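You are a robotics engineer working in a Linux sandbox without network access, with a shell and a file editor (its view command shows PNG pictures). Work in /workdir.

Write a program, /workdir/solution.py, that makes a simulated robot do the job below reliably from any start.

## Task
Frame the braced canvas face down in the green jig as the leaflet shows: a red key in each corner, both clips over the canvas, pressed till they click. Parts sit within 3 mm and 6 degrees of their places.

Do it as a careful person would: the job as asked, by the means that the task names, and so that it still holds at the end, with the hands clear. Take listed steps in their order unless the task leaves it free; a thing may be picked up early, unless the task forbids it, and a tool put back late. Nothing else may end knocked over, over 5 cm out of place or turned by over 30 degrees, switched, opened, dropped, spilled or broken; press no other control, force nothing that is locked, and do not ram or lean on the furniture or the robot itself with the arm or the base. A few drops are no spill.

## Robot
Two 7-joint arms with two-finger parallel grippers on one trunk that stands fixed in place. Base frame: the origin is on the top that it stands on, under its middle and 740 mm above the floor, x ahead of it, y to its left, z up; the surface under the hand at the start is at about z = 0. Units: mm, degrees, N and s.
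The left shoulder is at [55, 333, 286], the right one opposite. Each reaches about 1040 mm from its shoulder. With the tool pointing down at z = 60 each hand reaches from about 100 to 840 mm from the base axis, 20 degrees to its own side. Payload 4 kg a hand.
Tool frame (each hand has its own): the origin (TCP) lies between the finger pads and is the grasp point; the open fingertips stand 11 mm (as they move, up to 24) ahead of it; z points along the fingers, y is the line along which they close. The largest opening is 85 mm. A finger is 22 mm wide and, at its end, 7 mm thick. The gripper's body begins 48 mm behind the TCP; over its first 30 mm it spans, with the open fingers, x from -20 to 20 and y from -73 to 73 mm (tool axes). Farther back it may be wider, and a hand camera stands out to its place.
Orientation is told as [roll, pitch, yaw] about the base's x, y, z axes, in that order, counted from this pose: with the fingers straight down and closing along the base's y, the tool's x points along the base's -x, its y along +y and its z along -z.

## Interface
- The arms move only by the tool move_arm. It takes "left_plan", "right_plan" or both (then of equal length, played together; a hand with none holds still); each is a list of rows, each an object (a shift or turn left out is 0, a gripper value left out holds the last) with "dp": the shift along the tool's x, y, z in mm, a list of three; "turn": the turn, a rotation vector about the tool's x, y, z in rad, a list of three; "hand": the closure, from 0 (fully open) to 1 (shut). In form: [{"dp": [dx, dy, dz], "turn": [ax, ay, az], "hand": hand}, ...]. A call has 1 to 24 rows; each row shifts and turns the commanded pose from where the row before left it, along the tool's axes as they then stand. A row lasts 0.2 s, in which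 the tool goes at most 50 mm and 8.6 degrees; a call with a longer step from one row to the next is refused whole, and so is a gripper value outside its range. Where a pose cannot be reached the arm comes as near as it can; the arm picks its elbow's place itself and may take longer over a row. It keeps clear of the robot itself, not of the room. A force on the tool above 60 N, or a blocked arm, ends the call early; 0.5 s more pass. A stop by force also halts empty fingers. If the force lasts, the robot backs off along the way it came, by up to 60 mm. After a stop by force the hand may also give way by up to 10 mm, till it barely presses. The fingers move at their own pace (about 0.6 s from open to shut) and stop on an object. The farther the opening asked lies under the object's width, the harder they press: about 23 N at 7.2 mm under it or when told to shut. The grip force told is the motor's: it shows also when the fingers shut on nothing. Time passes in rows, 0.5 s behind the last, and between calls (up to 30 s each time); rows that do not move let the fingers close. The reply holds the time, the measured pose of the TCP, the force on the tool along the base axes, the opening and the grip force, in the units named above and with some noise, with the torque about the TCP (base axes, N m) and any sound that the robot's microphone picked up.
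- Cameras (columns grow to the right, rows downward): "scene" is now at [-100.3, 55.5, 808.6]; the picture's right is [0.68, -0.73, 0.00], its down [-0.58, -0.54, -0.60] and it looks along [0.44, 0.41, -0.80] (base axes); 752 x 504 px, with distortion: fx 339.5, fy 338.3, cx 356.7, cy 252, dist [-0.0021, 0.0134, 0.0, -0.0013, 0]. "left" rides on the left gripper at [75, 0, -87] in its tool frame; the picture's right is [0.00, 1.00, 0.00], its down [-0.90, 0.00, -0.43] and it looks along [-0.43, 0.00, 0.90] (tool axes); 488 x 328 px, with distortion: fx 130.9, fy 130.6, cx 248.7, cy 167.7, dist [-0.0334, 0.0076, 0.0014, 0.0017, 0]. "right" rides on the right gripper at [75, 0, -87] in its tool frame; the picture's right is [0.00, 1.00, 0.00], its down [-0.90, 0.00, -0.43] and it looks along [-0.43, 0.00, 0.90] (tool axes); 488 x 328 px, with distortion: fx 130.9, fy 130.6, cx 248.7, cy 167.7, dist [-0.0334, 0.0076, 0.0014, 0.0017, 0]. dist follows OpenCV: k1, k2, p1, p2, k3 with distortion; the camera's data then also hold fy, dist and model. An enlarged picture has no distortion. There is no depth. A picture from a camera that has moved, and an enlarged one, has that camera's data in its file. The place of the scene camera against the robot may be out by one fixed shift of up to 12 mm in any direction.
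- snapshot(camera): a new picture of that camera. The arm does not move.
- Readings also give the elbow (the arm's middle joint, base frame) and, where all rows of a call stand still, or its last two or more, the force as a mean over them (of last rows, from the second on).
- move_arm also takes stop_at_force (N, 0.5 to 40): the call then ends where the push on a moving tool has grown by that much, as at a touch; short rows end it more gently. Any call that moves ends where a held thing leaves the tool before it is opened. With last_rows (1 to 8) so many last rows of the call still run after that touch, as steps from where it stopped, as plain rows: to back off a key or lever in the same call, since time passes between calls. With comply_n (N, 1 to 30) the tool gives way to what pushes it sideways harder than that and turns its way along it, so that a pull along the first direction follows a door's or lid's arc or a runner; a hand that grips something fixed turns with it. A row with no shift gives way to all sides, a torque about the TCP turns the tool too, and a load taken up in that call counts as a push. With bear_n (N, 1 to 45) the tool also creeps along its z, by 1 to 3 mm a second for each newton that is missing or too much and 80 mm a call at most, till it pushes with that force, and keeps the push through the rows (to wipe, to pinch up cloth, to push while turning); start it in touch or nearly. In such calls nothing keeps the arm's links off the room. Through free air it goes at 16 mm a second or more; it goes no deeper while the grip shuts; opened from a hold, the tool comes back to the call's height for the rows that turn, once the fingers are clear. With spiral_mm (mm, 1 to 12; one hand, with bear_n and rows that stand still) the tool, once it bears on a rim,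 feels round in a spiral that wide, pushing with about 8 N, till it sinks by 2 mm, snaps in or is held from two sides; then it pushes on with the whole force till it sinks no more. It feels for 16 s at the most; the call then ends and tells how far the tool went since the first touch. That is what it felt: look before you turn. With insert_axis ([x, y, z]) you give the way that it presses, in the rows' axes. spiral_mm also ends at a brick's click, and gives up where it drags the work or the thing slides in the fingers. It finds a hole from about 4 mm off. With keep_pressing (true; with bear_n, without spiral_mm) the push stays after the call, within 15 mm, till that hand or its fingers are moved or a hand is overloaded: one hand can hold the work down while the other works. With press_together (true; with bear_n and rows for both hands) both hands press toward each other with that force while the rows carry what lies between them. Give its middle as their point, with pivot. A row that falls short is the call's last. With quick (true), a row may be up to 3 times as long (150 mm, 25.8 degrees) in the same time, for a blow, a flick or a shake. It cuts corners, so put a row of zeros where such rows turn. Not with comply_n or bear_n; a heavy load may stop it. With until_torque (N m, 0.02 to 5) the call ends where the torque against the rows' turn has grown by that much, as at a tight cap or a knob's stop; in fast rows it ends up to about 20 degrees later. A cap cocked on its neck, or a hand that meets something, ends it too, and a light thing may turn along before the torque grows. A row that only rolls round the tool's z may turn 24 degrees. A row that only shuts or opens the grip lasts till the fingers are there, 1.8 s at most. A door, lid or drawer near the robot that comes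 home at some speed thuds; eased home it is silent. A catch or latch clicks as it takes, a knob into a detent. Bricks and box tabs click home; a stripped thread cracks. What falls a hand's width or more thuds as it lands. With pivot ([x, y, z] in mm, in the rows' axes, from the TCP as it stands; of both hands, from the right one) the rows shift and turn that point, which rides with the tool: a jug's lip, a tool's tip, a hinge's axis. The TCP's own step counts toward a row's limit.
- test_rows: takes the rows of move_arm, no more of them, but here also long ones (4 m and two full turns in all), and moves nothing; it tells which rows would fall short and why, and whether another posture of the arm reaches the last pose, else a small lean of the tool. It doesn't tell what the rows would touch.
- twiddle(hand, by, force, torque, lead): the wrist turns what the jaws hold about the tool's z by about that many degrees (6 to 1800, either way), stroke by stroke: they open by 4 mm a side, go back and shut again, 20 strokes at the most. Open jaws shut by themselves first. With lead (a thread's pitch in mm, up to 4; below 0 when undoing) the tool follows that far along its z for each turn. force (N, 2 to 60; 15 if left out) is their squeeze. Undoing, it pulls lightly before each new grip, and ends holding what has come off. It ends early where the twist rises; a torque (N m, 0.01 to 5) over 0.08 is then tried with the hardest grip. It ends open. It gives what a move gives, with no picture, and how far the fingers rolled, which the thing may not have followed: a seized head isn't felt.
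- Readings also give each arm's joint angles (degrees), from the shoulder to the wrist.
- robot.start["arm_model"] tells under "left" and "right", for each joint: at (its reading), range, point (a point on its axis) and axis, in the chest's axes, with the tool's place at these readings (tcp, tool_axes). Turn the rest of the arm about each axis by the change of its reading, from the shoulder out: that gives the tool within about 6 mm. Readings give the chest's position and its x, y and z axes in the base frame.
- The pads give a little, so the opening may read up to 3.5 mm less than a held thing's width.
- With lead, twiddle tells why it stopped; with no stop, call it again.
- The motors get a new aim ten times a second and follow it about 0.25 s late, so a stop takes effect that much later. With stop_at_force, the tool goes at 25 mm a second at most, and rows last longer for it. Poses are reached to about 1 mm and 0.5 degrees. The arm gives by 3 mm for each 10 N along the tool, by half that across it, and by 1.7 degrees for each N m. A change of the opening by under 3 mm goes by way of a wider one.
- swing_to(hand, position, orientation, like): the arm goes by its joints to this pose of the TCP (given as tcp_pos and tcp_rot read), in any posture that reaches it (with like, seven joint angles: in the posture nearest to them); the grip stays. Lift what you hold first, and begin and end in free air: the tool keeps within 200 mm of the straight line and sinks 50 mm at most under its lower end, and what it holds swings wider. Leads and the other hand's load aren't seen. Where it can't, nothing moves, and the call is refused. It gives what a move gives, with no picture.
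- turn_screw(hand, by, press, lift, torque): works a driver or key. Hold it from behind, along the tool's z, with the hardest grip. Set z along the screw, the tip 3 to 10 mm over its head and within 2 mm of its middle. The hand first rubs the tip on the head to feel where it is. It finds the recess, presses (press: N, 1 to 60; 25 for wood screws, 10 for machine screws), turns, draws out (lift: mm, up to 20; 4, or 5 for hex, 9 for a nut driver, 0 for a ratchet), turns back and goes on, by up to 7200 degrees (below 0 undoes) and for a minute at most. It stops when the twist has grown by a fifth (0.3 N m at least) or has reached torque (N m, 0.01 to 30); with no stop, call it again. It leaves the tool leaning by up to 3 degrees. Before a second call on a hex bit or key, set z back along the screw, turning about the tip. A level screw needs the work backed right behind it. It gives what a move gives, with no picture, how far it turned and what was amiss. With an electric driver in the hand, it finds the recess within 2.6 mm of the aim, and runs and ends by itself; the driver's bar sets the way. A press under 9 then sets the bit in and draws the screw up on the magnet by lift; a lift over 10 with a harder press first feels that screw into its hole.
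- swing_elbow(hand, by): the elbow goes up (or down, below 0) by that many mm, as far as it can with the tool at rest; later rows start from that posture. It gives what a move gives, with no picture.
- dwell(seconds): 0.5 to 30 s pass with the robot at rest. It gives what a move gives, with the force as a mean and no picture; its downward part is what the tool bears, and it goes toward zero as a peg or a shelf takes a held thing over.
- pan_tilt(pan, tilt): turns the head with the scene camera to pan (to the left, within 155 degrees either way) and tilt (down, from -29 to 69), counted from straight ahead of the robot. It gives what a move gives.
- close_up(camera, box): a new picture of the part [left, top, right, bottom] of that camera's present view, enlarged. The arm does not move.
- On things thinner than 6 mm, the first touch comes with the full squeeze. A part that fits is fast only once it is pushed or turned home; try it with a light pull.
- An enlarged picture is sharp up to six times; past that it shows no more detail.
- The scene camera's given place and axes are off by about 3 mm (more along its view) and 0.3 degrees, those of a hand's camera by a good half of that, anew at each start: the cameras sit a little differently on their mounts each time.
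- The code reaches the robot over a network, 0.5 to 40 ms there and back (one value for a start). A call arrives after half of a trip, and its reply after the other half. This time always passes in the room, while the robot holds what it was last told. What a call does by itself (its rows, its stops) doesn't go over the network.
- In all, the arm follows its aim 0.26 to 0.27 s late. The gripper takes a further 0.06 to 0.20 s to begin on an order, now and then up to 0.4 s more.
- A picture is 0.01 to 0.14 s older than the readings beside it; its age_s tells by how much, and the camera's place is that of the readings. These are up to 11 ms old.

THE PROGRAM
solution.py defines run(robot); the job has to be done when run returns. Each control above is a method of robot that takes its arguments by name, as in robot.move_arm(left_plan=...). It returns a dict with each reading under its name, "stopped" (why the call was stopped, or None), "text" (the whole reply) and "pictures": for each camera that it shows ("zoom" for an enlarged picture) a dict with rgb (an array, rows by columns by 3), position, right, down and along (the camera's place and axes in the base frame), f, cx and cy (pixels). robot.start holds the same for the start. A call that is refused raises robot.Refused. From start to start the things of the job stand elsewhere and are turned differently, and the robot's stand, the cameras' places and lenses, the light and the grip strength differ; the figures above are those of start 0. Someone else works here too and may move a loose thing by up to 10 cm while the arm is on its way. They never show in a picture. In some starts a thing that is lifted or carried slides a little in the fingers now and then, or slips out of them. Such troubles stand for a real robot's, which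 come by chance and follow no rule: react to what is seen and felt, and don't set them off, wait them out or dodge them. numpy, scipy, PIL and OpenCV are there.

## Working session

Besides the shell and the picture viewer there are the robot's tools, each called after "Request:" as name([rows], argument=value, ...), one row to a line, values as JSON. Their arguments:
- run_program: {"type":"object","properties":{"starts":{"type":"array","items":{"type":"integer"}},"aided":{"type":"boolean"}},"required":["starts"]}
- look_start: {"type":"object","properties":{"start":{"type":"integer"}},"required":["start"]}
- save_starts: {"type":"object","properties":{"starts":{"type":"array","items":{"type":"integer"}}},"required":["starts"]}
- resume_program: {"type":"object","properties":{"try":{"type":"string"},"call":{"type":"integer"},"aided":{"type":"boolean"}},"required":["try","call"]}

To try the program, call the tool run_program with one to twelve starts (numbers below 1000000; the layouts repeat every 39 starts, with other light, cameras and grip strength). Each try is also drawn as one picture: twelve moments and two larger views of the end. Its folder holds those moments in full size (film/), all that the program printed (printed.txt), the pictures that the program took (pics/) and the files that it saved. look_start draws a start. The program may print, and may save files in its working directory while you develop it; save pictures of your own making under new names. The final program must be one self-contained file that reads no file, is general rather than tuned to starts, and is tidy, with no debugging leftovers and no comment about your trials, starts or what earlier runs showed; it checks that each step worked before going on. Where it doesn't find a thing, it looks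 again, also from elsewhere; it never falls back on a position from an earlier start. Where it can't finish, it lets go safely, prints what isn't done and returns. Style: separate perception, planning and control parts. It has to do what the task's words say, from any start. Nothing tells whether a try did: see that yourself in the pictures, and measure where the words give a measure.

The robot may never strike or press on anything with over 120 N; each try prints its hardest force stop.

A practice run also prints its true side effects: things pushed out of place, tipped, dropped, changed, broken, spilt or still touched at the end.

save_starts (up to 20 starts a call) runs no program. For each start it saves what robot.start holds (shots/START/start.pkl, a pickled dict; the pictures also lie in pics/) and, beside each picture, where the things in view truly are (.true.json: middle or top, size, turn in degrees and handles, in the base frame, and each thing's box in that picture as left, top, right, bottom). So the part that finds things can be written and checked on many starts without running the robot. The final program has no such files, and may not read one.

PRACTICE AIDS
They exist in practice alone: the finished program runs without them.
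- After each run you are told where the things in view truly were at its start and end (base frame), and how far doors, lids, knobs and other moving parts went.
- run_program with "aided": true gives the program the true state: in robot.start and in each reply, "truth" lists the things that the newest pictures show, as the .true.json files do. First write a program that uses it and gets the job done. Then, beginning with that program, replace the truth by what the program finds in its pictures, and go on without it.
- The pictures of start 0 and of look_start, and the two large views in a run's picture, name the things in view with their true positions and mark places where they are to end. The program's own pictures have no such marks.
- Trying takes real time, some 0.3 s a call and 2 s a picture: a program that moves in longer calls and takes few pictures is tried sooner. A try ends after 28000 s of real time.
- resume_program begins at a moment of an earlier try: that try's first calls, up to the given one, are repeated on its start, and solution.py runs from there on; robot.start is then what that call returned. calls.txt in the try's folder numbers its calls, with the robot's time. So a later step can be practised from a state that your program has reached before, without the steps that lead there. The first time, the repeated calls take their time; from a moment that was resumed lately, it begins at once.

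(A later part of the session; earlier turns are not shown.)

```bash
cd /workdir; cat src/60_planning.py | tail -n +331; cat src/50_kinematics.py
```

```text
@lru_cache(maxsize=None)
def gripper_skin(opening):
    return np.vstack([solid.points(5) for solid in gripper_solids(opening)])


def finger_room(tool, opening, bodies, height=40.0):
    """The least distance from the gripper, up to a height over the TCP, to the bodies."""
    points = apply(tool, gripper_skin(opening))
    points = points[points[:, 2] < tool[2, 3] + height]
    return min([body.distance(points).min(initial=np.inf) for body in bodies], default=np.inf)


def held_pose(part, grasp, tool):
    """A part's pose in the tool frame once the pads have squared it up and centred it."""
    x, _, z = apply(inverse(tool), place_of(part.pose))
    pose = inverse(grasp.tool)
    pose[[0, 2], 3] = x, z
    return pose


def lift_from(pose):
    return max(HOVER - pose[2, 3], 45.0)


class Planner:
    """Chooses what an arm is to do. While one arm works, the other is at rest."""

    def __init__(self, world, chains):
        self.world, self.chains = world, chains
        self.random = np.random.default_rng(0)

    def other_chain(self, side):
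        return next(chain for name, chain in self.chains.items() if name != side)

    def rest(self, side):
        return resting_posture(self.world, self.chains[side], self.other_chain(side))

    def space(self, side):
        other = self.other_chain(side)
        return Space(self.world, self.chains[side], other.body(resting_posture(self.world, other, self.chains[side])))

    def targets(self, part):
        """Where a part is wanted: in an open place or, if it is toppled, where it can be set up again."""
        turns, grip = part.shape.like_turns, GRIPS[part.shape]
        if not part.toppled:
            return [Goal(self.world.seat(part.kind, place) @ turn, place)
                    for place in self.world.open_places(part.kind) for turn in turns]
        tilt = rigid(turn=(grip.roll * DEG, 0, 0) if part.rolled else (0, -grip.pitch * DEG, 0))
        tilt = shifted(tilt, (TURNING_HEIGHT - part.shape.corners_at(tilt)[:, 2].min()) * UP)
        if part.rolled:
            return [Goal(spot @ tilt) for spot in self.handiest(self.free_spots(part, 5), np.s_[:60:3])]
        spots = np.array([flat(x, y) for x, y in np.unique(self.free_spots(part, 45)[:, :2, 3], axis=0)])
        return [Goal(spot @ flat(0, 0, 0, yaw * DEG) @ tilt @ turn)
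                for spot in self.handiest(spots, np.s_[:6:5]) for yaw in range(0, 360, 45) for turn in turns]

    def handiest(self, poses, ranks):
        """For each arm, the poses of these ranks when sorted by how easy they are to work at."""
        places = poses.reshape(-1, 4, 4)[:, :2, 3]
        costs = [np.abs(norm(places - chain.shoulder[:2]) - 560) + 0.3 * norm(places - self.world.jig[:2, 3])
                 for chain in self.chains.values()]
        return [poses[i] for cost in costs for i in np.argsort(cost)[ranks]]

    def fingers_fit(self, part, pose, tool, opening):
        """Whether the open fingers would have room around the part, if it lay at the pose."""
        point = place_of(pose @ tool)
        bodies = self.world.things(part, point, 110) + part.shape.solids_at(pose) + [TABLE]
        return finger_room(pose @ tool, opening, bodies) > FINGER_MARGIN and all(
            self.is_clear(shifted(pose @ tool, lift * UP), opening) for lift in (0, lift_from(pose)))

    def is_clear(self, tool, opening):
        """Whether the gripper keeps off the leaflet and the robot's fixed parts."""
        near = [body for body in self.world.fixtures() if body.distance(place_of(tool)) < 130]
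        skin, axes = gripper_skin(opening), [chain.shoulder[:2] for chain in self.chains.values()]
        limits = np.where(skin[:, 2] > fingertip(opening) - PAD_LENGTH, *COLUMN_LIMITS)
        return (np.all(cdist(axes, apply(tool, skin)[:, :2]) > limits)
                and finger_room(tool, opening, near, np.inf) > FINGER_MARGIN)

    def stances(self, space, part, pose, tool, opening):
        onward = [sweep_from(pose) - TURNING_HEIGHT * UP] if is_on_edge(part, pose) else []
        postures, costs = space.stances(pose @ tool, lift_from(pose), onward)
        fit = len(postures) and self.fingers_fit(part, pose, tool, opening)
        return (postures, costs) if fit else (postures[:0], costs[:0])

    def deliveries(self, space, part, grasp, goals):
        """(goal, postures over it, their costs) for the goals that a part can be brought to in a grasp."""
        options = []
        for goal in goals:
            sinks = POCKET_DEPTH * (part.kind == "key" and goal.place is not None)      # further than the fingers go
            options.append((goal, *self.stances(space, part, shifted(goal.pose, sinks * UP), grasp.tool,
                                                grasp.width + RELEASE_PLAY)))
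        return [option for option in options if len(option[1])]

    def direct(self, parts, goals, starts, choices, limit=np.inf):
        """The cheapest way to take one of the parts to one of the goals, in one of the grasps to choose from.

        `starts` holds, for each arm that may do it, its posture and the cost of calling on it.
        """
        best, spaces = None, {side: self.space(side) for side in starts}
        for grasp, side in itertools.product(choices, starts) if goals else ():
            if grasp.cost > min(limit, best.grasp.cost + 1.2 if best else np.inf):
                break
            posture, first_cost = starts[side]
            picks = [(part, *self.stances(spaces[side], part, part.pose, grasp.tool, grasp.opening)) for part in parts]
            picks = [pick for pick in picks if len(pick[1])]
            puts = self.deliveries(spaces[side], picks[0][0], grasp, goals) if picks else []
            for (part, hovers, costs), (goal, overs, put_costs) in itertools.product(picks, puts):
                wear = part.wear * self.random.uniform(0.1, 0.5)
                totals = (first_cost + grasp.cost + wear + costs + travel(posture, hovers)[0]
                          + (travel(hovers, overs) + put_costs).min(1))
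                if best is None or totals.min() < best.cost:
                    best = Transfer(totals.min(), side, part, grasp, hovers[totals.argmin()], goal)
        return best

    def room_for(self, part, poses, outline):
        """For each of some poses of a part at one height, the room between an outline of it and all else."""
        world = self.world
        outlines = (outline * [1, 1, 0] + 3 * UP) @ poses[:, :3, :3].transpose(0, 2, 1) + poses[:, None, :3, 3]
        things = [solid for solid in world.things(part) if solid.corners[:, 2].max() > poses[0, 2, 3] + 1]
        room = [body.distance(outlines) for body in things + world.furniture() + world.fixtures()]
        return np.min(room + [apply(inverse(world.jig), outlines)[..., 1] - world.front - 20], 0).min(1)

    def free_spots(self, part, room=12):
        """Poses on the table with room around them for the part and the fingers."""
        world = self.world
        spots = itertools.product(np.arange(world.left + 100, OWN_RIGHT - part.shape.radius, 40),
                                  np.arange(world.front + 80, world.back - 100, 40),
                                  np.arange(0, part.shape.period, np.pi / 4))
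        poses = np.array([world.jig @ flat(x, y, 0, yaw) for x, y, yaw in spots])
        for stride in (9, 1):
            poses = poses[self.room_for(part, poses, footprint(part.shape)[::stride]) > room] if len(poses) else poses
        return poses

    def drag_goals(self, part, reach, play):
        """Spots, `reach` away, to which a part can be drawn untouched, and where the fingers have `play` around it."""
        spaces, spare, found = [self.space(side) for side in self.chains], min(reach / 4, play - 8), []
        choices = [grasp for grasp in grasps(part.shape) if grasp.opening < grasp.width + 12][:80]
        for shift in at_height(circle(reach, corners=16), 0):
            way = np.array([shifted(part.pose, share * shift) for share in np.linspace(0, 1, 5 + reach // 10)])
            room = self.room_for(part, way, part.shape.skin)
            if room.min() > min(room[0], spare, 4) - 0.5 and room[-1] > spare and any(
                    len(self.stances(space, part, way[-1], grasp.tool, grasp.width + play)[0])
                    for grasp in choices for space in spaces):
                found.append((room[-1], Goal(way[-1])))
        return [goal for _, goal in sorted(found, key=lambda option: -option[0])[:4]]

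    def finishers(self, part, targets, count=4):
        """The best (grasp, side) in which a part can be brought to one of its targets."""
        spaces = {side: self.space(side) for side in self.chains}
        return list(itertools.islice(((grasp, side) for grasp, side in itertools.product(grasps(part.shape), spaces)
                                      if self.deliveries(spaces[side], part, grasp, targets)), count))

    def staging_goals(self, part, first, finishers, count=8):
        """Free spots in reach of the first arm at which the part can be taken in a finishing grasp."""
        spaces = {side: self.space(side) for side in self.chains}

        def awkwardness(pose):
            sides = {first, finishers[0][1]}
            return (max(abs(norm(pose[:2, 3] - self.chains[side].shoulder[:2]) - 460) for side in sides)
                    + 0.15 * norm(place_of(pose) - place_of(self.world.jig)))
        spots = sorted(self.free_spots(part), key=awkwardness)[:200]
        good = (Goal(pose) for pose in spots if any(
            len(self.stances(spaces[side], part, pose, grasp.tool, grasp.opening)[0]) for grasp, side in finishers))
        return list(itertools.islice(good, count))

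    def transfer(self, parts, starts):
        """What to do next with one of some like parts: take it to a target or to a handier spot, or draw it free."""
        def cheapest(options):
            return min(filter(None, options), key=lambda option: option.cost, default=None)

        def staging(choices):
            return cheapest(self.direct([part], self.staging_goals(part, side, finishers), {side: start}, choices)
                            for part, (side, start) in itertools.product(parts, starts.items()))

        def dragging(play):
            options = (cheapest(self.direct([part], self.drag_goals(part, reach, play), starts, touches(shape))
                                for part in parts) for reach in (45, 28, 80, 15, 160, 240))
            return next(filter(None, options), None)

        shape, targets = parts[0].shape, self.targets(parts[0])
        finishers = self.finishers(parts[0], targets)
        if not finishers:
            return None
        safe = [grasp for grasp in grasps(shape) if grasp.cost < RISKY]
        risky = grasps(shape)[len(safe):]
        return (self.direct(parts, targets, starts, safe, max(4.0, finishers[-1][0].cost + 0.1))
                or staging(safe)
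                or self.direct(parts, targets, starts, safe)
                or dragging(23) or dragging(10)
                or staging(risky))

    def goals_for(self, side, load):
        """Lists of goals for a held part, the most wanted first."""
        part = load.part
        targets = self.targets(part)
        if load.goal:
            yield [goal for goal in [load.goal] if load.tries or goal.place is None]
            yield targets if load.tries else []
        finishers = self.finishers(part, targets)
        yield self.staging_goals(part, side, finishers, 20) if finishers else []
        yield [Goal(pose) for pose in self.random.permutation(self.free_spots(part))[:150]]

    def delivery(self, side, load, posture):
        """Where to bring a held part, and the posture over that goal; None if there is nowhere."""
        for goals in self.goals_for(side, load):
            options = [(cost, goal, over)
                       for goal, overs, costs in self.deliveries(self.space(side), load.part, load.grasp, goals)
                       for over, cost in zip(overs, costs + travel(posture, overs)[0])]
            if options:
                return min(options, key=lambda option: option[0])[1:]
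        return None

    def lookouts(self, side, points, distance, posture):
        """(cost, posture, yaw) from which a hand's camera looks at the points, the cheapest first."""
        space, points, found = self.space(side), np.atleast_2d(points), []
        for yaw, lean in itertools.product(range(-180, 180, 30), (0, 20, -20, -35)):
            tool = leaning(yaw, lean)
            tool = shifted(tool, points.mean(0) - apply(tool @ CAMERA_MOUNT, distance * SIGHT_LINE))
            postures, costs = space.stances(tool)
            free = space.clearance(postures) > 8 if len(postures) else []
            if any(free):
                costs = costs[free] + travel(posture, postures[free])[0]
                best, eye = postures[free][costs.argmin()], place_of(tool @ CAMERA_MOUNT)
                bodies = self.world.fixtures() + [space.bodies, space.chain.body(best, with_hand=False)]
                hidden = np.any([body.hides(points + 5 * UP, eye) for body in bodies], 0).mean()
                found += [(costs.min() + abs(lean) / 30 + 8 * hidden, best, yaw * DEG)] if hidden < 0.8 else []
        return sorted(found, key=lambda lookout: lookout[0])


# ======================================================================================
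# Planning, part 1: the arms' kinematics and bodies
# ======================================================================================

TOOL_DOWN = np.diag([-1.0, 1.0, -1.0, 1.0])     # fingers straight down, closing along y
TURN_WEIGHT = 300.0                             # mm that count as much as one radian

# Balls that cover an arm: the joint whose frame carries it (7 is the tool), its place, its radius.
ARM_BALLS = np.array(
    [(1, 0, y, z, 50) for y, z in ((-40, 0), (40, 0), (-28, 70), (28, 70))] + [(1, 0, 0, 140, 56)]
    + [(2, 0, 0, z, 52) for z in (0, 70)] + [(2, 0, y, 140, 48) for y in (-22, 22)]
    + [(3, 0, y, 0, 50) for y in (-32, 32)]
    + [(3, 0, 0, 70, 58), (3, 0, 0, 140, 46), (4, 0, 0, 0, 42), (4, 0, 0, 55, 46)]
    + [(5, 0, y, 0, 42) for y in (-22, 22)] + [(5, 0, 0, 55, 48), (6, 0, 0, 0, 42)]
    + [(7, 0, 0, -160, 46), (7, 55, 0, -155, 36), (7, 0, 0, -110, 46), (7, 72, 0, -100, 32)]
    + [(7, 0, y, -62, 36) for y in (-38, 0, 38)], float)
SHOULDER, ELBOW, FOREARM, HAND, PALM = 2, 9, 11, 19, 23     # where these end or begin among the balls
CAMERA_MOUNT = camera_pose({"position": (75, 0, -87), "right": (0, 1, 0),
                            "down": (-0.9024, 0, -0.431), "along": (-0.431, 0, 0.9024)})

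# What carries the head: a drum, a plate and a pole; and all that with the head itself.
STAND = Balls.joined([Balls.along((0, 0, 10), (0, 0, 50), 54), Balls.along((18, 0, 95), (-110, 0, 95), 42),
                      Balls.along((0, 0, 100), (-130, 0, 660), 24)])
MAST = Balls.joined([STAND, Balls([(-145, 0, 780)], 110)])


def tool_pose(position, roll_pitch_yaw):
    """The pose that a reading of the robot tells."""
    return rigid(position, Rotation.from_euler("xyz", roll_pitch_yaw, degrees=True).as_rotvec()) @ TOOL_DOWN


def roll_pitch_yaw(pose):
    return Rotation.from_matrix((pose @ TOOL_DOWN)[:3, :3]).as_euler("xyz", degrees=True).tolist()


def spins(axis, angles):
    """A stack of rotations about y (axis 1) or z (axis 2)."""
    i, j = (2, 0) if axis == 1 else (0, 1)
    turns = np.zeros((len(angles), 3, 3))
    turns[:, axis, axis] = 1
    turns[:, i, i] = turns[:, j, j] = np.cos(angles)
    turns[:, j, i] = np.sin(angles)
    turns[:, i, j] = -turns[:, j, i]
    return turns


class Chain:
    """One arm. With all joints at zero it stands upright, its axes along z and y in turn."""

    def __init__(self, model, chest):
        pose, points, axes = rigid(chest), [], []
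        for axis, point, reading in zip(unit(np.array(model["axis"])), np.array(model["point"]), model["at"]):
            points.append(apply(pose, point))
            axes.append(pose[:3, :3] @ axis)
            pose = pose @ rigid(point, -reading * DEG * axis) @ rigid(-point)
        self.points = np.vstack(points + [apply(pose, model["tcp"])])
        self.signs = np.round(np.sum(axes, 1))
        self.tool_axes = np.round(pose[:3, :3] @ np.transpose(model["tool_axes"]))
        self.low, self.high = np.transpose(model["range"]) * DEG
        self.shoulder = np.r_[self.points[0, :2], self.points[1, 2]]
        self.upper, self.fore, self.hand = np.diff(self.points[[1, 3, 5, 7], 2])
        self.refused = []       # tool poses that the robot would not go to

    def frames(self, postures):
        """The poses of the seven joints and of the tool, for each posture."""
        postures = np.atleast_2d(postures) * self.signs
        frames = np.tile(np.eye(4), (len(postures), 8, 1, 1))
        turn, place = np.eye(3), self.points[0]
        for j in range(7):
            turn = turn @ spins(2 - j % 2, postures[:, j])
            frames[:, j, :3, :3], frames[:, j, :3, 3] = turn, place
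            place = place + turn @ (self.points[j + 1] - self.points[j])
        frames[:, 7, :3, :3], frames[:, 7, :3, 3] = turn @ self.tool_axes, place
        return frames

    def tools(self, postures):
        return self.frames(postures)[:, 7]

    def settle(self, postures, poses, rounds=4):
        """The nearest postures that give the tool poses, and how far each one misses."""
        for last in range(rounds, -1, -1):
            frames = self.frames(postures)
            tools = frames[:, 7]
            turn = Rotation.from_matrix(poses[..., :3, :3] @ tools[:, :3, :3].transpose(0, 2, 1))
            miss = np.c_[poses[..., :3, 3] - tools[:, :3, 3], TURN_WEIGHT * turn.as_rotvec()]
            if not last:
                return postures, norm(miss)
            axes = np.stack([frames[:, j, :3, 2 - j % 2] * self.signs[j] for j in range(7)], 1)
            levers = tools[:, None, :3, 3] - frames[:, :7, :3, 3]
            rates = np.concatenate([np.cross(axes, levers), TURN_WEIGHT * axes], 2)
            gain = np.linalg.solve(rates.transpose(0, 2, 1) @ rates + 4 * np.eye(6), miss[..., None])
            postures = postures + (rates @ gain)[..., 0].clip(-0.4, 0.4)

    def within_range(self, postures, margin=2 * DEG):
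        return np.all((postures > self.low + margin) & (postures < self.high - margin), -1)

    def postures(self, pose, rolls=np.arange(-75, 76, 15) * DEG):
        """Postures that give the tool pose, for several rolls of the upper arm."""
        wrist = place_of(pose) - self.hand * pose[:3, 2] - self.shoulder
        cosine = (wrist @ wrist - self.upper ** 2 - self.fore ** 2) / (2 * self.upper * self.fore)
        if not np.cos(self.high[3]) < cosine < 0.995:
            return np.zeros((0, 7))
        out = self.fore * np.sqrt(1 - cosine ** 2)
        rolls = rolls[np.abs(out * np.sin(rolls)) < 0.95 * norm(wrist[:2])]
        aside = out * np.sin(rolls)
        ahead = np.sqrt(wrist[:2] @ wrist[:2] - aside ** 2)
        arm = [np.arctan2(wrist[1], wrist[0]) - np.arctan2(aside, ahead),
               np.arctan2(ahead, wrist[2]) - np.arctan2(out * np.cos(rolls), self.upper + self.fore * cosine),
               rolls, np.full(len(rolls), np.arccos(cosine))]
        forearm = spins(2, arm[0]) @ spins(1, arm[1]) @ spins(2, arm[2]) @ spins(1, arm[3])
        rest = forearm.transpose(0, 2, 1) @ pose[:3, :3] @ self.tool_axes.T
        guesses = np.column_stack(arm + [np.arctan2(rest[:, 1, 2], rest[:, 0, 2]), np.arccos(rest[:, 2, 2].clip(-1, 1)),
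                                         np.arctan2(rest[:, 2, 1], -rest[:, 2, 0])])
        postures, miss = self.settle(guesses * self.signs, pose, 3)
        postures = wrap(postures)
        return postures[(miss < 1) & self.within_range(postures)]

    def balls(self, postures, in_tool=np.zeros((0, 4))):
        """Centres (posture, ball, 3) and radii of the arm's balls and of further ones that the tool carries."""
        table = np.vstack([ARM_BALLS, np.c_[np.full(len(in_tool), 7), in_tool]])
        frames = self.frames(postures)[:, table[:, 0].astype(int)]
        return np.einsum("nbij,bj->nbi", frames[..., :3, :3], table[:, 1:4]) + frames[..., :3, 3], table[:, 4]

    def column(self):
        """The part of the arm that stays in place."""
        return Balls.along(self.shoulder * [1, 1, 0], self.shoulder - [0, 0, 40], 50)

    def is_refused(self, pose):
        return any(np.all(np.less(gap_between(pose, other), (6, 8 * DEG))) for other in self.refused)

    def body(self, posture, opening=FULL_OPENING, with_hand=True):
        centres, radii = self.balls(posture, finger_balls(opening))
        end = None if with_hand else HAND
        return Balls.joined([Balls(centres[0, :end], radii[:end]), self.column()])


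def finger_balls(opening):
    inner = opening / 2
    return np.array([(0, s * y, z, radius) for s in (-1, 1) for y, z, radius in
                     ((inner + 12, -25, 25), (inner + 6, fingertip(opening) - 13, 14))])
```

```bash
cd /workdir; cat src/80_job.py
```

```text
# ======================================================================================
# Control, part 4: taking parts and putting them down
# ======================================================================================

class Hands:
    """What an arm does with a part once it hovers over the part or over where the part is to go."""

    def __init__(self, world, watcher):
        self.world, self.watcher = world, watcher

    def approach(self, arm, part, tool, beyond=0.0):
        """Comes down to a tool pose at a part; tells whether the fingers met something."""
        arm.line(shifted(tool, 35 * UP), rest=0)
        touched = arm.line(shifted(tool, -beyond * UP), step=5, touch=6, rest=2)
        part.rough = True
        return touched

    def pick(self, arm, part, grasp, goal):
        if self.approach(arm, part, part.pose @ grasp.tool):
            raise Trouble(f"the fingers came down on something at a {part.kind}")
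        width = arm.grip()
        if not -4 < width - grasp.width < 2:
            arm.open_to(grasp.opening)
            raise Trouble(f"the fingers closed to {width:.0f} mm at a {part.kind}")
        self.world.parts.remove(part)
        arm.load = Load(part, grasp, held_pose(part, grasp, arm.pose), goal)
        arm.rise(lift_from(part.pose))

    def drag(self, arm, part, touch, shift):
        """Draws a part over the table under the closed fingertips."""
        if not self.approach(arm, part, part.pose @ touch.tool, beyond=12):
            raise Trouble(f"the fingers found no {part.kind} to draw along")
        arm.line(shifted(arm.aim, shift), step=5, bear_n=4, insert_axis=arm.downward)
        part.pose, arm.aim = shifted(part.pose, shift), arm.pose
        arm.rise(lift_from(part.pose) - 5)

    def poise(self, arm, pose):
        """Brings the held part exactly to a pose in free air; tells whether the way there was free."""
        if arm.line(arm.tool_for(shifted(pose, 3 * UP)), step=5, touch=8):
            return False
        arm.trim(arm.tool_for(pose))
        return True

    def lower(self, arm, pose, touch, beyond=14.0):
        """Lowers the held part toward a pose and beyond, till it bears; gives how far above the pose it stays."""
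        arm.line(arm.tool_for(shifted(pose, -beyond * UP)), step=1.6, touch=touch, rest=2)
        return arm.held[2, 3] - pose[2, 3]

    def let_go(self, arm, pose, place=None):
        part = arm.load.part
        if is_on_edge(part, pose):
            arm.trim(arm.pose)
            arm.sweep(sweep_from(pose), arm.opening + 6)
        else:
            arm.open_to(arm.opening + RELEASE_PLAY)
        part.pose, part.place, part.rough = pose, place, place is None
        self.world.parts.append(part)
        arm.load = None

    def set_down(self, arm, pose):
        if not arm.line(arm.tool_for(shifted(pose, 12 * UP)), step=5, touch=5):
            self.lower(arm, pose, 6, pose[2, 3] + 14)
        self.let_go(arm, pose)
        arm.rise(lift_from(pose))

    def insert(self, arm, seat):
        """Sets the held part into its place; tells whether it went in."""
        ways = {"long moulding": self.insert_long, "short moulding": self.insert_short, "key": self.insert_key,
                "canvas": self.insert_canvas, "clip": self.insert_clip}
        return ways[arm.load.part.kind](arm, seat)

    def insert_long(self, arm, seat):
        seat = seat @ flat(0, -0.3)
        return self.poise(arm, shifted(seat, (BLOCK_HEIGHT + 2) * UP)) and self.lower(arm, seat, 14) < 3

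    def insert_short(self, arm, seat):
        """Comes in from outside just over the jig's blocks, so that the mitres find each other."""
        seat = seat @ flat(0, -0.3)
        over = shifted(seat, (BLOCK_HEIGHT + 2.5) * UP)
        outside = over @ flat(0, -5)
        if not self.poise(arm, shifted(outside, 9 * UP)) or self.lower(arm, outside, 6, 0) > 3:
            return False
        arm.trim(arm.tool_for(over))
        return self.lower(arm, seat, 14) < 3

    def insert_key(self, arm, seat):
        """Takes a key into its pockets till the fingertips meet the frame."""
        tips = apply(arm.tool_for(seat), gripper_skin(round(arm.opening)))[:, 2].min()
        end = shifted(seat, (FRAME_TOP - tips) * UP)
        if not self.poise(arm, shifted(seat, (POCKET_DEPTH + 1.5) * UP)):
            return False
        return self.lower(arm, end, 10, 5) < 1.8 or self.feel_in(arm, end, 10) < 1.8

    def insert_canvas(self, arm, seat):
        depth = MOULDING_HEIGHT - LIP_HEIGHT
        if not self.poise(arm, shifted(seat, (depth + 1.5) * UP)):
            return False
        if self.lower(arm, seat, 7) < 3:
            return True
        if self.feel_in(arm, seat, 8) >= 3:
            return False
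        to_middle = (place_of(seat) - place_of(arm.held)) * (1, 1, 0)   # feeling round leaves it in a corner
        arm.line(shifted(arm.aim, to_middle), step=1.6, touch=6)
        return True

    def insert_clip(self, arm, seat):
        """Once a clip has clicked it is in, whatever else has happened."""
        arm.heard_click = False
        with suppress(Blocked):
            if self.aim_clip(arm, shifted(seat, (PIN_HEIGHT + 1.5) * UP)):
                if self.lower(arm, seat, 12) < 2 or arm.heard_click or self.feel_in(arm, seat, 12) < 2:
                    return True
        return arm.heard_click

    def aim_clip(self, arm, pose):
        """Poises a clip and takes a last look at it: it may turn in the fingers, but not on its pin."""
        for _ in range(3):
            if not (self.poise(arm, pose) and self.watcher.measure_load(arm)):
                return False
            if np.all(np.less(gap_between(arm.held, pose), (1.2, 2 * DEG))):
                break
        return True

    def feel_in(self, arm, seat, force):
        """Bears down on the held part and feels round till it sinks; gives how far above its place it stays."""
        arm.spiral(force, 4)
        return arm.held[2, 3] - seat[2, 3]

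    def press(self, arm, point, force):
        """Presses down on a point with the closed fingertips; gives how far above it they stay."""
        tool = shifted(pads_over(rigid(turn=turn_of(arm.aim)), 0, 0, 0.5), point)
        arm.line(shifted(arm.aim, max(tool[2, 3] + 16 - arm.aim[2, 3], 0) * UP))
        arm.grip()
        arm.line(shifted(tool, 13 * UP), rest=0)
        arm.line(shifted(tool, -(force / 3 + 2) * UP), step=2.5, touch=force, rest=2)
        return arm.pose[2, 3] - tool[2, 3]

    def press_home(self, arm, part):
        """Presses a key down flush, or a clip till it clicks; gives by how much it still stands proud."""
        top, proud = apply(part.pose, GRIPS[part.shape].top * UP), 0.0
        for force in {"key": (8, 25, 38), "clip": (25, 38)}.get(part.kind, ()):
            if part.kind == "clip" and arm.heard_click:
                return 0.0
            proud = self.press(arm, top, force)
            if proud < PROUD:
                break
        return proud


# ======================================================================================
# The job
# ======================================================================================

PROUD = 2.0         # how far over its place a key or clip may stay
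VIEWING_GAP = 30.0  # the opening that lets a hand's camera see between the fingers
MOST_PARTS = 20     # counting those that have to be fitted again
MOST_STEPS = 50     # for one part
MOST_SETBACKS = 14


class Job:
    def __init__(self, robot):
        self.rig = Rig(robot)
        self.world = World([STAND] + [arm.chain.column() for arm in self.rig.arms])
        self.mover = Mover(self.rig, self.world)
        self.planner = self.mover.planner
        self.watcher = Watcher(self.rig, self.world, self.mover)
        self.hands = Hands(self.world, self.watcher)
        self.lost = None            # a part that is to be sought about where it was last
        self.in_doubt = False       # whether the mouldings may have been pushed about

    def work(self):
        self.watcher.survey_room()
        self.persist(self.take_stock)
        for _ in range(MOST_PARTS):
            self.persist(self.advance)
            if not self.world.next_kind():
                self.persist(self.review)
            if not self.world.next_kind():
                return

    def persist(self, step):
        """Repeats a step till it tells that it is done, making good what goes wrong on the way."""
        setbacks = 0
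        for _ in range(MOST_STEPS):
            try:
                self.recover()
                if step():
                    return
            except Trouble as trouble:
                setbacks += 1
                if setbacks > MOST_SETBACKS or isinstance(trouble, Hopeless):
                    raise
                print(f"Setback: {trouble}")
        raise Trouble("the work makes no headway")

    def recover(self):
        """Takes note of a part that has slipped out, and lifts the hands clear of the things."""
        for arm in self.rig.arms:
            if arm.load and not arm.holds():
                self.lost, arm.load = replace(arm.load.part, pose=arm.pose), None
            if arm.pose[2, 3] < HOVER:
                arm.aim = arm.pose
                arm.rise(HOVER + 25 - arm.pose[2, 3])

    def take_stock(self):
        self.watcher.search(PLACES, self.world.table_points(), fallen=False)
        self.watcher.calibrate_one()
        return True

    def advance(self):
        """Does the next thing toward fitting one more part; tells whether that is done."""
        kind = self.world.next_kind()
        holder = next((arm for arm in self.rig.arms if arm.load), None)
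        if holder:
            return self.deliver(holder)
        if self.lost:
            lost, self.lost = self.lost, None
            self.watcher.find_again(lost)
        elif self.in_doubt and not self.world.fitted("key"):
            self.review()
        elif kind and self.world.loose(kind):
            self.fetch(kind)
        elif kind and not self.watcher.find(kind) and not self.world.loose(kind):
            raise Hopeless(f"a {kind} is nowhere to be seen")
        return kind is None

    def forget(self, part):
        self.world.parts.remove(part)
        self.lost = part

    def choose(self, kind):
        """The next transfer. Parts that have gone astray come first, as they may be in the way."""
        parts, starts = self.world.loose(kind), self.mover.starts()
        for group in [[part] for part in parts if part.astray] + [[part for part in parts if not part.astray]]:
            transfer = group and self.planner.transfer(group, starts)
            if transfer:
                return transfer
        unsure = next((part for part in parts if part.rough), None)
        if unsure is None:
            raise Hopeless(f"no {kind} can be brought to its place")
        if not self.watcher.inspect(unsure):
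            self.forget(unsure)
        raise Trouble(f"a {kind} cannot be taken where it seemed to lie")

    def fetch(self, kind):
        """Takes up a part, unless a look from above it calls for a new plan."""
        transfer = self.choose(kind)
        arm, part, grasp = self.rig.arm(transfer.side), transfer.part, transfer.grasp
        camera, shape, planned = self.watcher.cameras[arm], part.shape, part.pose
        if not camera.calibrated:
            self.watcher.calibrate(arm)
            return
        part.wear += 1
        arm.open_to(min(arm.opening, grasp.opening))
        self.mover.go(arm, transfer.posture)
        arm.open_to(VIEWING_GAP if grasp.opening < VIEWING_GAP and self.planner.is_clear(arm.pose, VIEWING_GAP)
                    else grasp.opening)
        for other in self.world.parts:
            if other is not part and other.rough:
                if finger_room(planned @ grasp.tool, grasp.opening, other.solids()) < 15:
                    self.watcher.measure(camera, other)
        in_sight = camera.has_in_sight(shape, planned)
        if not (in_sight and self.watcher.measure(camera, part)):
            blind = not in_sight or part.worn       # then a look from elsewhere has to do
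            if blind and part.rough and self.watcher.inspect(part):
                return
            if part.rough or not blind:
                self.forget(part)
                raise Trouble(f"a {kind} is not where it was seen")
        distance, angle = gap_between(planned, part.pose)
        if part.shape is shape and distance < 20 and angle < 12 * DEG:
            if self.planner.fingers_fit(part, part.pose, grasp.tool, grasp.opening):
                self.take(arm, transfer, planned)

    def take(self, arm, transfer, planned):
        part, grasp, goal = transfer.part, transfer.grasp, transfer.goal
        arm.open_to(grasp.opening)
        if grasp.width:
            self.hands.pick(arm, part, grasp, goal)
        else:
            self.hands.drag(arm, part, grasp, (place_of(goal.pose) - place_of(planned)) * (1, 1, 0))

    def deliver(self, arm):
        """Brings the held part to its place or to a free spot; tells whether it is in its place."""
        load, part = arm.load, arm.load.part
        choice = self.planner.delivery(arm.side, load, arm.posture)
        if choice is None:
            raise Hopeless(f"there is nowhere to put the {part.kind}")
        load.goal, posture = choice
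        try:
            self.mover.go(arm, posture)
        except NoWay:
            load.goal = None
            raise
        known = self.watcher.measure_load(arm)
        if load.goal.place is None:
            self.hands.set_down(arm, load.goal.pose)
            if part.pose[2, 3] > 0:     # it was turned up, and has fallen the rest of the way
                self.forget(part)
            return False
        if not known:
            load.tries = 0
            raise Trouble(f"the {part.kind} does not sit in the fingers as it should")
        self.fit_in(arm, part, load.goal)
        return True

    def seat_for(self, arm, kind, goal):
        """The place of the held part, after a fresh look at the mouldings that it goes onto."""
        if kind in ("key", "clip"):
            x, y, _ = place_of(PLACES[kind][goal.place])
            self.watcher.measure_frame(arm, [(sx, sy) for sx, sy in QUADRANTS if sx * x >= -1 and sy * y > 0])
        seat = self.world.seat(kind, goal.place)
        return seat @ flat(0, 0, 0, np.pi * round(yaw_of(inverse(seat) @ goal.pose) / np.pi))

    def fit_in(self, arm, part, goal):
        hover, seat = arm.aim, self.seat_for(arm, part.kind, goal)
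        arm.load.tries -= 1
        if not self.hands.insert(arm, seat):
            self.in_doubt = True
            arm.rise(hover[2, 3] - arm.aim[2, 3])
            raise Trouble(f"a {part.kind} did not go into its place")
        self.in_doubt = False
        self.hands.let_go(arm, seat, goal.place)
        proud = self.hands.press_home(arm, part)
        arm.rise(hover[2, 3] - arm.aim[2, 3])
        if proud >= PROUD:
            part.pose, part.place, part.rough = shifted(seat, proud * UP), None, True
            raise Trouble(f"a {part.kind} stands {proud:.0f} mm proud of its place")
        if part.kind == "clip":
            self.world.clicked.add(goal.place)
        self.check(part)
        if part.kind == "key" and not self.world.open_places("key"):
            self.mover.go_to_see(place_of(self.world.jig), 230)
            for camera in self.watcher.cameras_at_hand():
                self.watcher.measure_frame(camera.arm)

    def check(self, part):
        """Looks at a part that was fitted. If it is not in its place, it counts as lost or loose again."""
        if not self.watcher.inspect(part):
            self.forget(part)
            raise Trouble(f"a {part.kind} is not in its place")
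        if not self.world.may_stay(part, part.place):
            part.place = None
            raise Trouble(f"a {part.kind} sits too far off its place")

    def review(self):
        """Looks over all that was fitted, but for mouldings that keys hold together."""
        self.mover.go_to_see(place_of(self.world.jig), 280)
        kinds = ("key", "canvas", "clip") if self.world.fitted("key") else PLACES
        for part in self.world.fitted(*kinds):
            self.check(part)
        self.in_doubt = False
        return True

    def wind_up(self):
        """Puts down what is still held, takes the hands clear, and tells what is not done."""
        for arm in self.rig.arms if self.world.back else ():
            try:
                self.recover()
                if arm.load:
                    arm.load.tries, arm.load.goal = 0, None
                    self.deliver(arm)
                self.mover.rest(arm)
            except Trouble as trouble:
                print(f"The {arm.side} arm stays where it is: {trouble}")
        world = self.world
        undone = [f"{len(world.open_places(kind))} x {kind} not fitted" for kind in PLACES if world.open_places(kind)]
        undone += [f"a {part.kind} is held fast, but off its place" for part in world.fitted("canvas", "clip")
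                   if not world.in_place(part, part.place, TOLERANCE)]
        print(f"Not done: {', '.join(undone)}" if undone else "The frame is finished.")


def run(robot):
    job = Job(robot)
    try:
        job.work()
    except Trouble as trouble:
        print(f"Giving up: {trouble}")
    job.wind_up()
```

```bash
cd /workdir; cat src/40_recognition.py; cat src/75_eyes.py
```

```text
# ======================================================================================
# Perception, part 4: finding the room and the parts in pictures
# ======================================================================================

GOOD_FIT = 0.5      # how well a thing's edges have to agree with the pictures
FAIR_FIT = 0.34     # and how well those of each of its details
LIKELY_FIT = 0.65   # above which a candidate is looked at before anything else
PLAIN_FIT = 0.75    # above which there is no need to try other shapes
LEDGES = (BOARD_TOP, BOARD_TOP + LIP_HEIGHT + CLOTH, BOARD_TOP + BLOCK_HEIGHT, FRAME_TOP)     # where a part may land

# The table's borders: direction from the jig, the stretch in which each is sought, and how far along it.
BORDERS = (("left", np.pi, 480, 800, (-350, 300)), ("back", np.pi / 2, 380, 600, (-580, 800)),
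           ("front", -np.pi / 2, 200, 700, (-600, 600)))


def guess_jig(view):
    """What looks most like the jig in a wide view of the head camera, its y axis pointing away from the robot."""
    (_, pose), = Chart(np.eye(4), (-100, -700), (900, 900), 4).matches(JIG, [view], 1)
    return pose if pose[:3, 1] @ place_of(pose) > 0 else pose @ flat(0, 0, 0, np.pi)


def find_jig(guess, views):
    """The jig's pose; its height tells by how much that of the camera is out."""
    fit = locate(JIG, guess, views, 10, 4 * DEG, height=12) if views else None
    return fit.pose if fit and fit.score > GOOD_FIT else None


def find_leaflet(jig, view):
    """The leaflet, which stands behind the jig."""
    fit = locate(STANDING_LEAFLET, jig @ flat(0, 190), [view], 160, 20 * DEG)
    in_sight = view.sees(apply(fit.pose, STANDING_LEAFLET.skin)).mean()
    return fit.pose if fit.score > GOOD_FIT and in_sight > 0.55 else None


def find_border(jig, views, heading, nearest, farthest, along):
    """How far from the jig, in a direction, the table ends at a wall or an edge; None if that is not in sight."""
    chart = Chart(jig @ flat(0, 0, 0, heading - np.pi / 2), (along[0], nearest), (along[1], farthest), 4)
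    edges = chart.edges(views, "any", 0, 1.0)
    seen = edges != 0
    strength = (-edges.real * seen).sum(1) / (seen.sum(1) + 20)
    return nearest + 4 * int(strength.argmax()) if strength.max() > 0.15 else None


def candidates(world, kind, views, points, fallen):
    """(shape, pose), the likeliest first, where the views suggest a part that is not known yet.

    A part that may have fallen is also sought toppled, and on top of the other things.
    """
    upright, found = SHAPES[kind], []
    cell, count, most, sag = (1.5, 100, 30, 4) if upright.small else (3, 40, 10, 14)
    layers = [(world.chart_over(points, upright.radius + 20, cell), 0.0)]
    if fallen and norm(points - place_of(world.jig)).min() < JIG.radius + upright.radius:
        layers += [(world.chart_over(JIG.corners_at(world.jig), 2 * upright.radius, cell), z) for z in LEDGES]
    for shape in LIES[kind] if fallen else [upright]:
        options = []
        for chart, z in layers:
            for score, pose in chart.matches(shape, views, count // 5 if z else count, z):
                for rest in rests(world, shape, pose, fallen) if score > (0.18 if shape.small else 0.28) else ():
                    if abs(rest[2, 3] - z) < sag and world.has_room(shape, rest) and not world.has_twin(kind, rest):
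                        options += rated(world, shape, rest, views, score)
        found += sorted(options, key=lambda option: -option[0])[:most if shape is upright else most // 2]
    return [(shape, pose) for _, shape, pose in sorted(found, key=lambda option: -option[0])]


def rated(world, shape, pose, views, score):
    """A list with (rating, shape, pose) for a match in a chart, or an empty one if it has the wrong colour."""
    if shape.small:
        fit = refine(shape, pose, views, world.things(near=place_of(pose), within=shape.radius + 40), reach=4)
        return [(evidence(fit, views), shape, fit.pose)]
    if shape.cue == "gold" and gold_share(world, shape, pose, views) < 0.3:
        return []
    return [(score - 0.08 * is_astray(shape, pose), shape, pose)]


def rests(world, shape, pose, fallen):
    """How a part that is seen at a level pose may lie: on the table or, if it may have fallen, on other things."""
    on_things = [rest for rest in ([settled(shape, pose, world.things())] if fallen else []) if rest[2, 3] > 0]
    return on_things if pose[2, 3] else [pose] + on_things


def fit_near(shape, pose, views, others, reach):
    """The best fit near a pose. A part that lies level keeps its height, whatever the camera's may be out by."""
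    tilted = pose[2, 2] < np.cos(0.5 * DEG)
    fit = locate(shape, pose, views, reach, shape.period / 2 if shape.small else reach / shape.radius, others,
                 height=0 if shape.small else 2, tilt=0.06 * tilted)
    return fit if tilted else replace(fit, pose=levelled(fit.pose, pose[2, 3]))


def suggested(shape, pose, views, others):
    """The fit of a candidate, if the views make a closer look at it worth while."""
    if shape.small:
        fit = refine(shape, pose, views, others, reach=4)
        red = shape.cue == "red" and colour_match(shape, fit.pose, views) > 0.8
        return fit if red or evidence(fit, views) > 0.38 else None
    fit = fit_near(shape, pose, views, others, 16)
    return fit if fit.score > 0.45 and min(fit.detail_scores, default=1) > 0.25 else None


def is_sound(fit):
    """Whether the pictures bear out a fit, and each of its details that is in sight."""
    return len(fit.points) > 12 and fit.score > GOOD_FIT and min(fit.detail_scores, default=1) > FAIR_FIT


def is_plain(fit):
    return fit.score > PLAIN_FIT and min(fit.detail_scores, default=0) > LIKELY_FIT


def is_telling(world, fit):
    """Whether enough of a part is in sight to tell its kind. One end of a moulding does if the others are known."""
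    if len(fit.detail_scores) >= min(len(fit.shape.details), 3):
        return True
    return fit.shape.cue == "gold" and is_plain(fit) and not all(map(world.missing, MOULDINGS))


def merit(fit):
    """A fit's score, with credit for a moulding's pockets: little else tells it from one that lies on its back."""
    if fit.shape.small:
        return fit.whole_score
    has_pockets = any(fit.shape is SHAPES[kind] for kind in MOULDINGS)
    return fit.score + 0.4 * has_pockets * np.mean(fit.detail_scores or [FAIR_FIT])


def fits_at_rest(shape, pose, views, others, reach):
    """Fits of a small part near a pose, at heights at which the things under it let it lie, or leaning on them."""
    fit = fit_near(shape, pose, views, others, reach)
    rest = settled(shape, fit.pose, others)
    distance, angle = gap_between(rest, fit.pose)
    fits = [fit] if distance < 5 else []
    if distance > 1 or angle > 3 * DEG:
        fits.append(fit_near(shape, rest, views, others, 8))
    if rest[2, 3] > 1 and fits[-1].whole_score > 0.4:
        leaning = refine(shape, fits[-1].pose, views, others, ALL_MOVES, (5, 5, 4, 0.2, 0.2, 0.1), reach=16)
        fits += [leaning] if leaning.whole_score > fits[-1].whole_score + 0.08 else []
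    return fits


def best_fit(shapes, pose, views, others, reach):
    """The best fit near the pose of a part that has one of some shapes, of which the first is the likeliest."""
    fits = []
    for shape in shapes:
        if shape.small and len(shapes) > 1:
            fits += fits_at_rest(shape, pose, views, others, reach)
        else:
            one_way = shape.small or shape is shapes[0] and shape in SHAPES.values()
            fits += [fit_near(shape, pose @ flat(0, 0, 0, yaw), views, others, reach)
                     for yaw in ((0,) if one_way else (0, np.pi))]
        if len(fits) == 1 and is_plain(fits[0]):
            break
    return max(fits, key=lambda fit: merit(fit) + 0.03 * (fit.shape is shapes[0]))


def recognise(shapes, pose, views, others=(), reach=8.0):
    """That fit, if the views bear it out."""
    fit = best_fit(shapes, pose, views, others, reach) if views else None
    return fit if fit and is_sound(fit) else None


def colours_at(points, views, others=()):
    """The colours at those of the points that are in sight."""
    return np.vstack([np.zeros((0, 3))] + [view.colours(points)[view.sees(points, 0, others)] for view in views])


def colour_match(shape, pose, views):
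    """From 0 to 1: how much of a key is red, or how much of a clip is grey and darker than what lies around it."""
    body = colours_at(apply(pose, shape.core), views) + 4
    if shape.cue == "red":
        return is_red(body).sum() / (len(body) + 1)
    ground = colours_at(apply(pose, shape.halo), views, [solid.grown(2) for solid in shape.solids_at(pose)]) + 4
    grey = body[body.max(1) < 1.55 * body.min(1)]
    return (1.06 * grey.sum(1)[:, None] < ground.sum(1)).sum() / (len(body) * len(ground) + 1)


def evidence(fit, views):
    """How much speaks for a small part. Glare may take away its colour, so plain edges make up for that."""
    return (fit.whole_score + fit.crosswise_score) / 2 + 0.25 * colour_match(fit.shape, fit.pose, views)


def is_red(colours):
    """Red, or pink with glare; not gold, brown or grey."""
    r, g, b = np.moveaxis(colours, -1, 0)
    return r - g > np.maximum(0.13 * r, 3 * (g - b))


def is_gold(colours, white):
    """Gold, or as bright with glare as the picture gets."""
    r, g, b = colours.T
    return (g - b > 0.25 * (g + b + 8)) & (r > g) | (r > 0.93 * white[0]) & (g > 0.93 * white[1])


def gold_share(world, shape, pose, views, itself=None):
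    """How much of a moulding's core looks gold, leaving out where known parts lie before or behind it."""
    line = [(x * shape.radius, y, 0) for x in np.linspace(-0.7, 0.7, 15) for y in (-5, 5)]
    core = apply(pose, shape.solids[0].corners.mean(0) + line)
    near = [part for part in world.parts if gap_between(part.pose, pose)[0] < 2.5 * shape.radius]
    known = [solid for part in near if part is not itself for solid in part.solids()]
    gold = []
    for view in views:
        seen = core[view.sees(core)]
        for solid in known if len(seen) else ():
            seen = seen[~solid.hides(2 * seen - view.eye, view.eye)]
        gold += list(is_gold(view.colours(seen), view.white)) if len(seen) else []
    return sum(gold) / (len(gold) + 2)


def shows_key(seat, views):
    """Whether there is red in both pockets of a key's place, and none about them."""
    def red_share(outline):
        red = is_red(colours_at(apply(seat, at_height(outline, KEY_HEIGHT)), views))
        return red.mean() if len(red) > len(outline) / 3 else np.nan
    wings = [red_share(circle(2, x, corners=12)) for x in (-6, 6)]
    return all(share > 0.5 for share in wings) and red_share(circle(1) * (15, 10)) < 0.12


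def is_mirage(world, fit, views, itself=None):
    """Whether a fit only borrows its looks: from other things, or from a key that sits in its place.

    The less a part is expected, the more it takes to believe in it.
    """
    shape, pose = fit.shape, fit.pose
    if shape.cue == "gold":
        as_known = itself and itself.shape is shape and is_plain(fit)
        return not as_known and gold_share(world, shape, pose, views, itself) < 0.6
    if shape.small and (fit.score + 0.25 * colour_match(shape, pose, views) < 0.6 if itself
                        else evidence(fit, views) < (0.66 if is_astray(shape, pose) else 0.57)):
        return True
    return shape.cue == "red" and any(norm(key.pose[:2, 3] - pose[:2, 3]) < 14 and shows_key(key.pose, views)
                                      for key in world.fitted("key"))


def fit_in_hand(load, tool, views):
    """Where a held part is; it may have slid down between the pads, and a clip may have rolled on its knob."""
    shape, pose = load.part.shape, tool @ load.in_tool
    rolls = shape is SHAPES["clip"]
    twists = np.vstack([in_axes(tool, ALL_MOVES[:5]), in_axes(pose if rolls else tool, ALL_MOVES[5:])])
    slack = (0.7, 0.4, 1.0, 0.01, 0.01, 0.3 if rolls else 0.01)
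    fits = [refine(shape, shifted(pose, -slide * UP) @ flat(0, 0, 0, roll * DEG), views, (), twists, slack, reach=9)
            for slide in (0, 5, 8, 11) for roll in ((0, -5, 5, -10, 10, -15, 15, -21, 21) if rolls else (0,))]
    return max(fits, key=lambda fit: fit.score + 0.07 * (fit is fits[0]))


# ======================================================================================
# Control, part 2: the cameras
# ======================================================================================

class Camera:
    """Takes enlarged pictures, which have no distortion."""

    fewest = 1      # how many points of the table a picture has to be of use for

    def __init__(self, rig, world, name):
        self.rig, self.world, self.name = rig, world, name
        self.lens = rig.robot.start["pictures"][name]
        self.size = np.array(np.shape(self.lens["rgb"])[1::-1])
        self.correction = np.eye(4)

    def outlook(self):
        """What the camera would show now, without taking a picture."""
        return View(self.lens, self.pose(), self.robot_in_view() + self.world.leaflet_solids())

    def zoom(self, centre=(0, 0), times=1.0):
        half = (self.size - 0.02) / (2 * np.clip(times, 1, 6))
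        centre = np.clip(centre, half + 0.005, self.size - half - 0.005)
        reply = self.rig.call("close_up", camera=self.name, box=np.r_[centre - half, centre + half].tolist())
        picture = reply["pictures"]["zoom"]
        self.note(camera_pose(picture))
        return View(picture, self.pose(), self.outlook().occluders)

    def look(self, spots):
        """Pictures, as large as can be, of those of the round spots (point, radius) that are in sight."""
        outlook, views = self.outlook(), []
        for point, radius in spots:
            ring = at_height(circle(radius, corners=12), 0)
            core = point + np.vstack([0.6 * ring, 0.2 * ring])
            taken = any(view.contains(view.project(core)).all() for view in views)
            if not taken and outlook.sees(core, 3).mean() > 0.15:
                pixels = outlook.project(point + ring)
                views.append(self.zoom((pixels.min(0) + pixels.max(0)) / 2, (self.size / np.ptp(pixels, axis=0)).min()))
        return views

    def has_in_sight(self, shape, pose):
        """Whether a good share of one of a thing's details would show in a picture."""
        ring, outlook = at_height(circle(8, corners=12), 0), self.outlook()
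        return any(outlook.sees(apply(pose, point) + ring, 3).mean() > 0.45 for point, _ in shape.details)

    def look_at(self, shape, pose, margin=0.0, middle=False):
        spots = shape.details + [((0, 0, 20), 45)] * (middle and not shape.small)
        return self.look([(apply(pose, point), radius + margin) for point, radius in spots])

    def scan(self, points, detail):
        """Pictures, at `detail` pixels per mm, of those points that the camera sees well; and which these are."""
        outlook, views = self.outlook(), []
        pixels, scale = outlook.project(points), outlook.pixels_per_mm(points)
        times = np.minimum(detail / scale, 6)
        seen = outlook.sees(points, 4) & (6 * scale > 1) & (unit(outlook.eye - points)[:, 2] > 0.5)
        pending = np.flatnonzero(seen)
        while len(pending):
            reach = 0.46 * self.size / np.maximum(times[pending], 1)[:, None]
            first = pixels[pending[np.argmax(norm(pixels[pending] - pixels[pending].mean(0)))]]
            centres = np.all(np.abs(pixels[pending] - first) <= reach, 1)
            inside = np.all(np.abs(pixels[pending[centres], None] - pixels[pending]) <= reach[centres, None], 2)
            best = inside.sum(1).argmax()
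            if inside[best].sum() >= self.fewest:
                views.append(self.zoom(pixels[pending[centres][best]], times[pending[centres][best]]))
            else:
                seen[pending[inside[best]]] = False
            pending = pending[~inside[best]]
        return views, seen


class HeadCamera(Camera):
    PAN_AXIS = np.array([-160.0, 0.0])
    fewest = 6

    def __init__(self, rig, world):
        super().__init__(rig, world, "scene")
        self.told = camera_pose(self.lens)

    def pose(self):
        return self.correction @ self.told

    def note(self, told):
        self.told = told

    def robot_in_view(self):
        return [Balls.joined([arm.body() for arm in self.rig.arms] + [STAND])]

    def turn(self, pan, tilt):
        """Turns the head, and gives its whole view from there."""
        self.rig.call("pan_tilt", pan=float(np.clip(pan, -150, 150)), tilt=float(np.clip(tilt, 20, 68.5)))
        return self.zoom()

    def face(self, point):
        x, y = point[:2] - self.PAN_AXIS
        return self.turn(np.arctan2(y, x) / DEG, np.arctan2(self.told[2, 3] - point[2], np.hypot(x, y) - 70) / DEG)


class HandCamera(Camera):
    def __init__(self, rig, world, arm):
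        super().__init__(rig, world, arm.side)
        self.arm = arm
        self.offsets = []               # of the place that pictures tell from the one the readings give
        self.told = None
        self.calibrated, self.attempts = False, 0

    def pose(self):
        if self.told and self.told[0] is self.rig.reading:
            return shifted(self.told[1], -np.median(self.offsets, 0)) @ self.correction
        return self.arm.pose @ CAMERA_MOUNT @ self.correction

    def note(self, told):
        if not self.told or self.told[0] is not self.rig.reading:
            self.offsets.append(place_of(told) - place_of(self.arm.pose @ CAMERA_MOUNT))
        self.told = self.rig.reading, told

    def robot_in_view(self):
        solids = [solid.grown(1.0).moved(self.arm.pose) for solid in gripper_solids(round(self.arm.opening))]
        return solids + [Balls.joined([self.arm.body(False), self.rig.other(self.arm).body(), MAST])]
```

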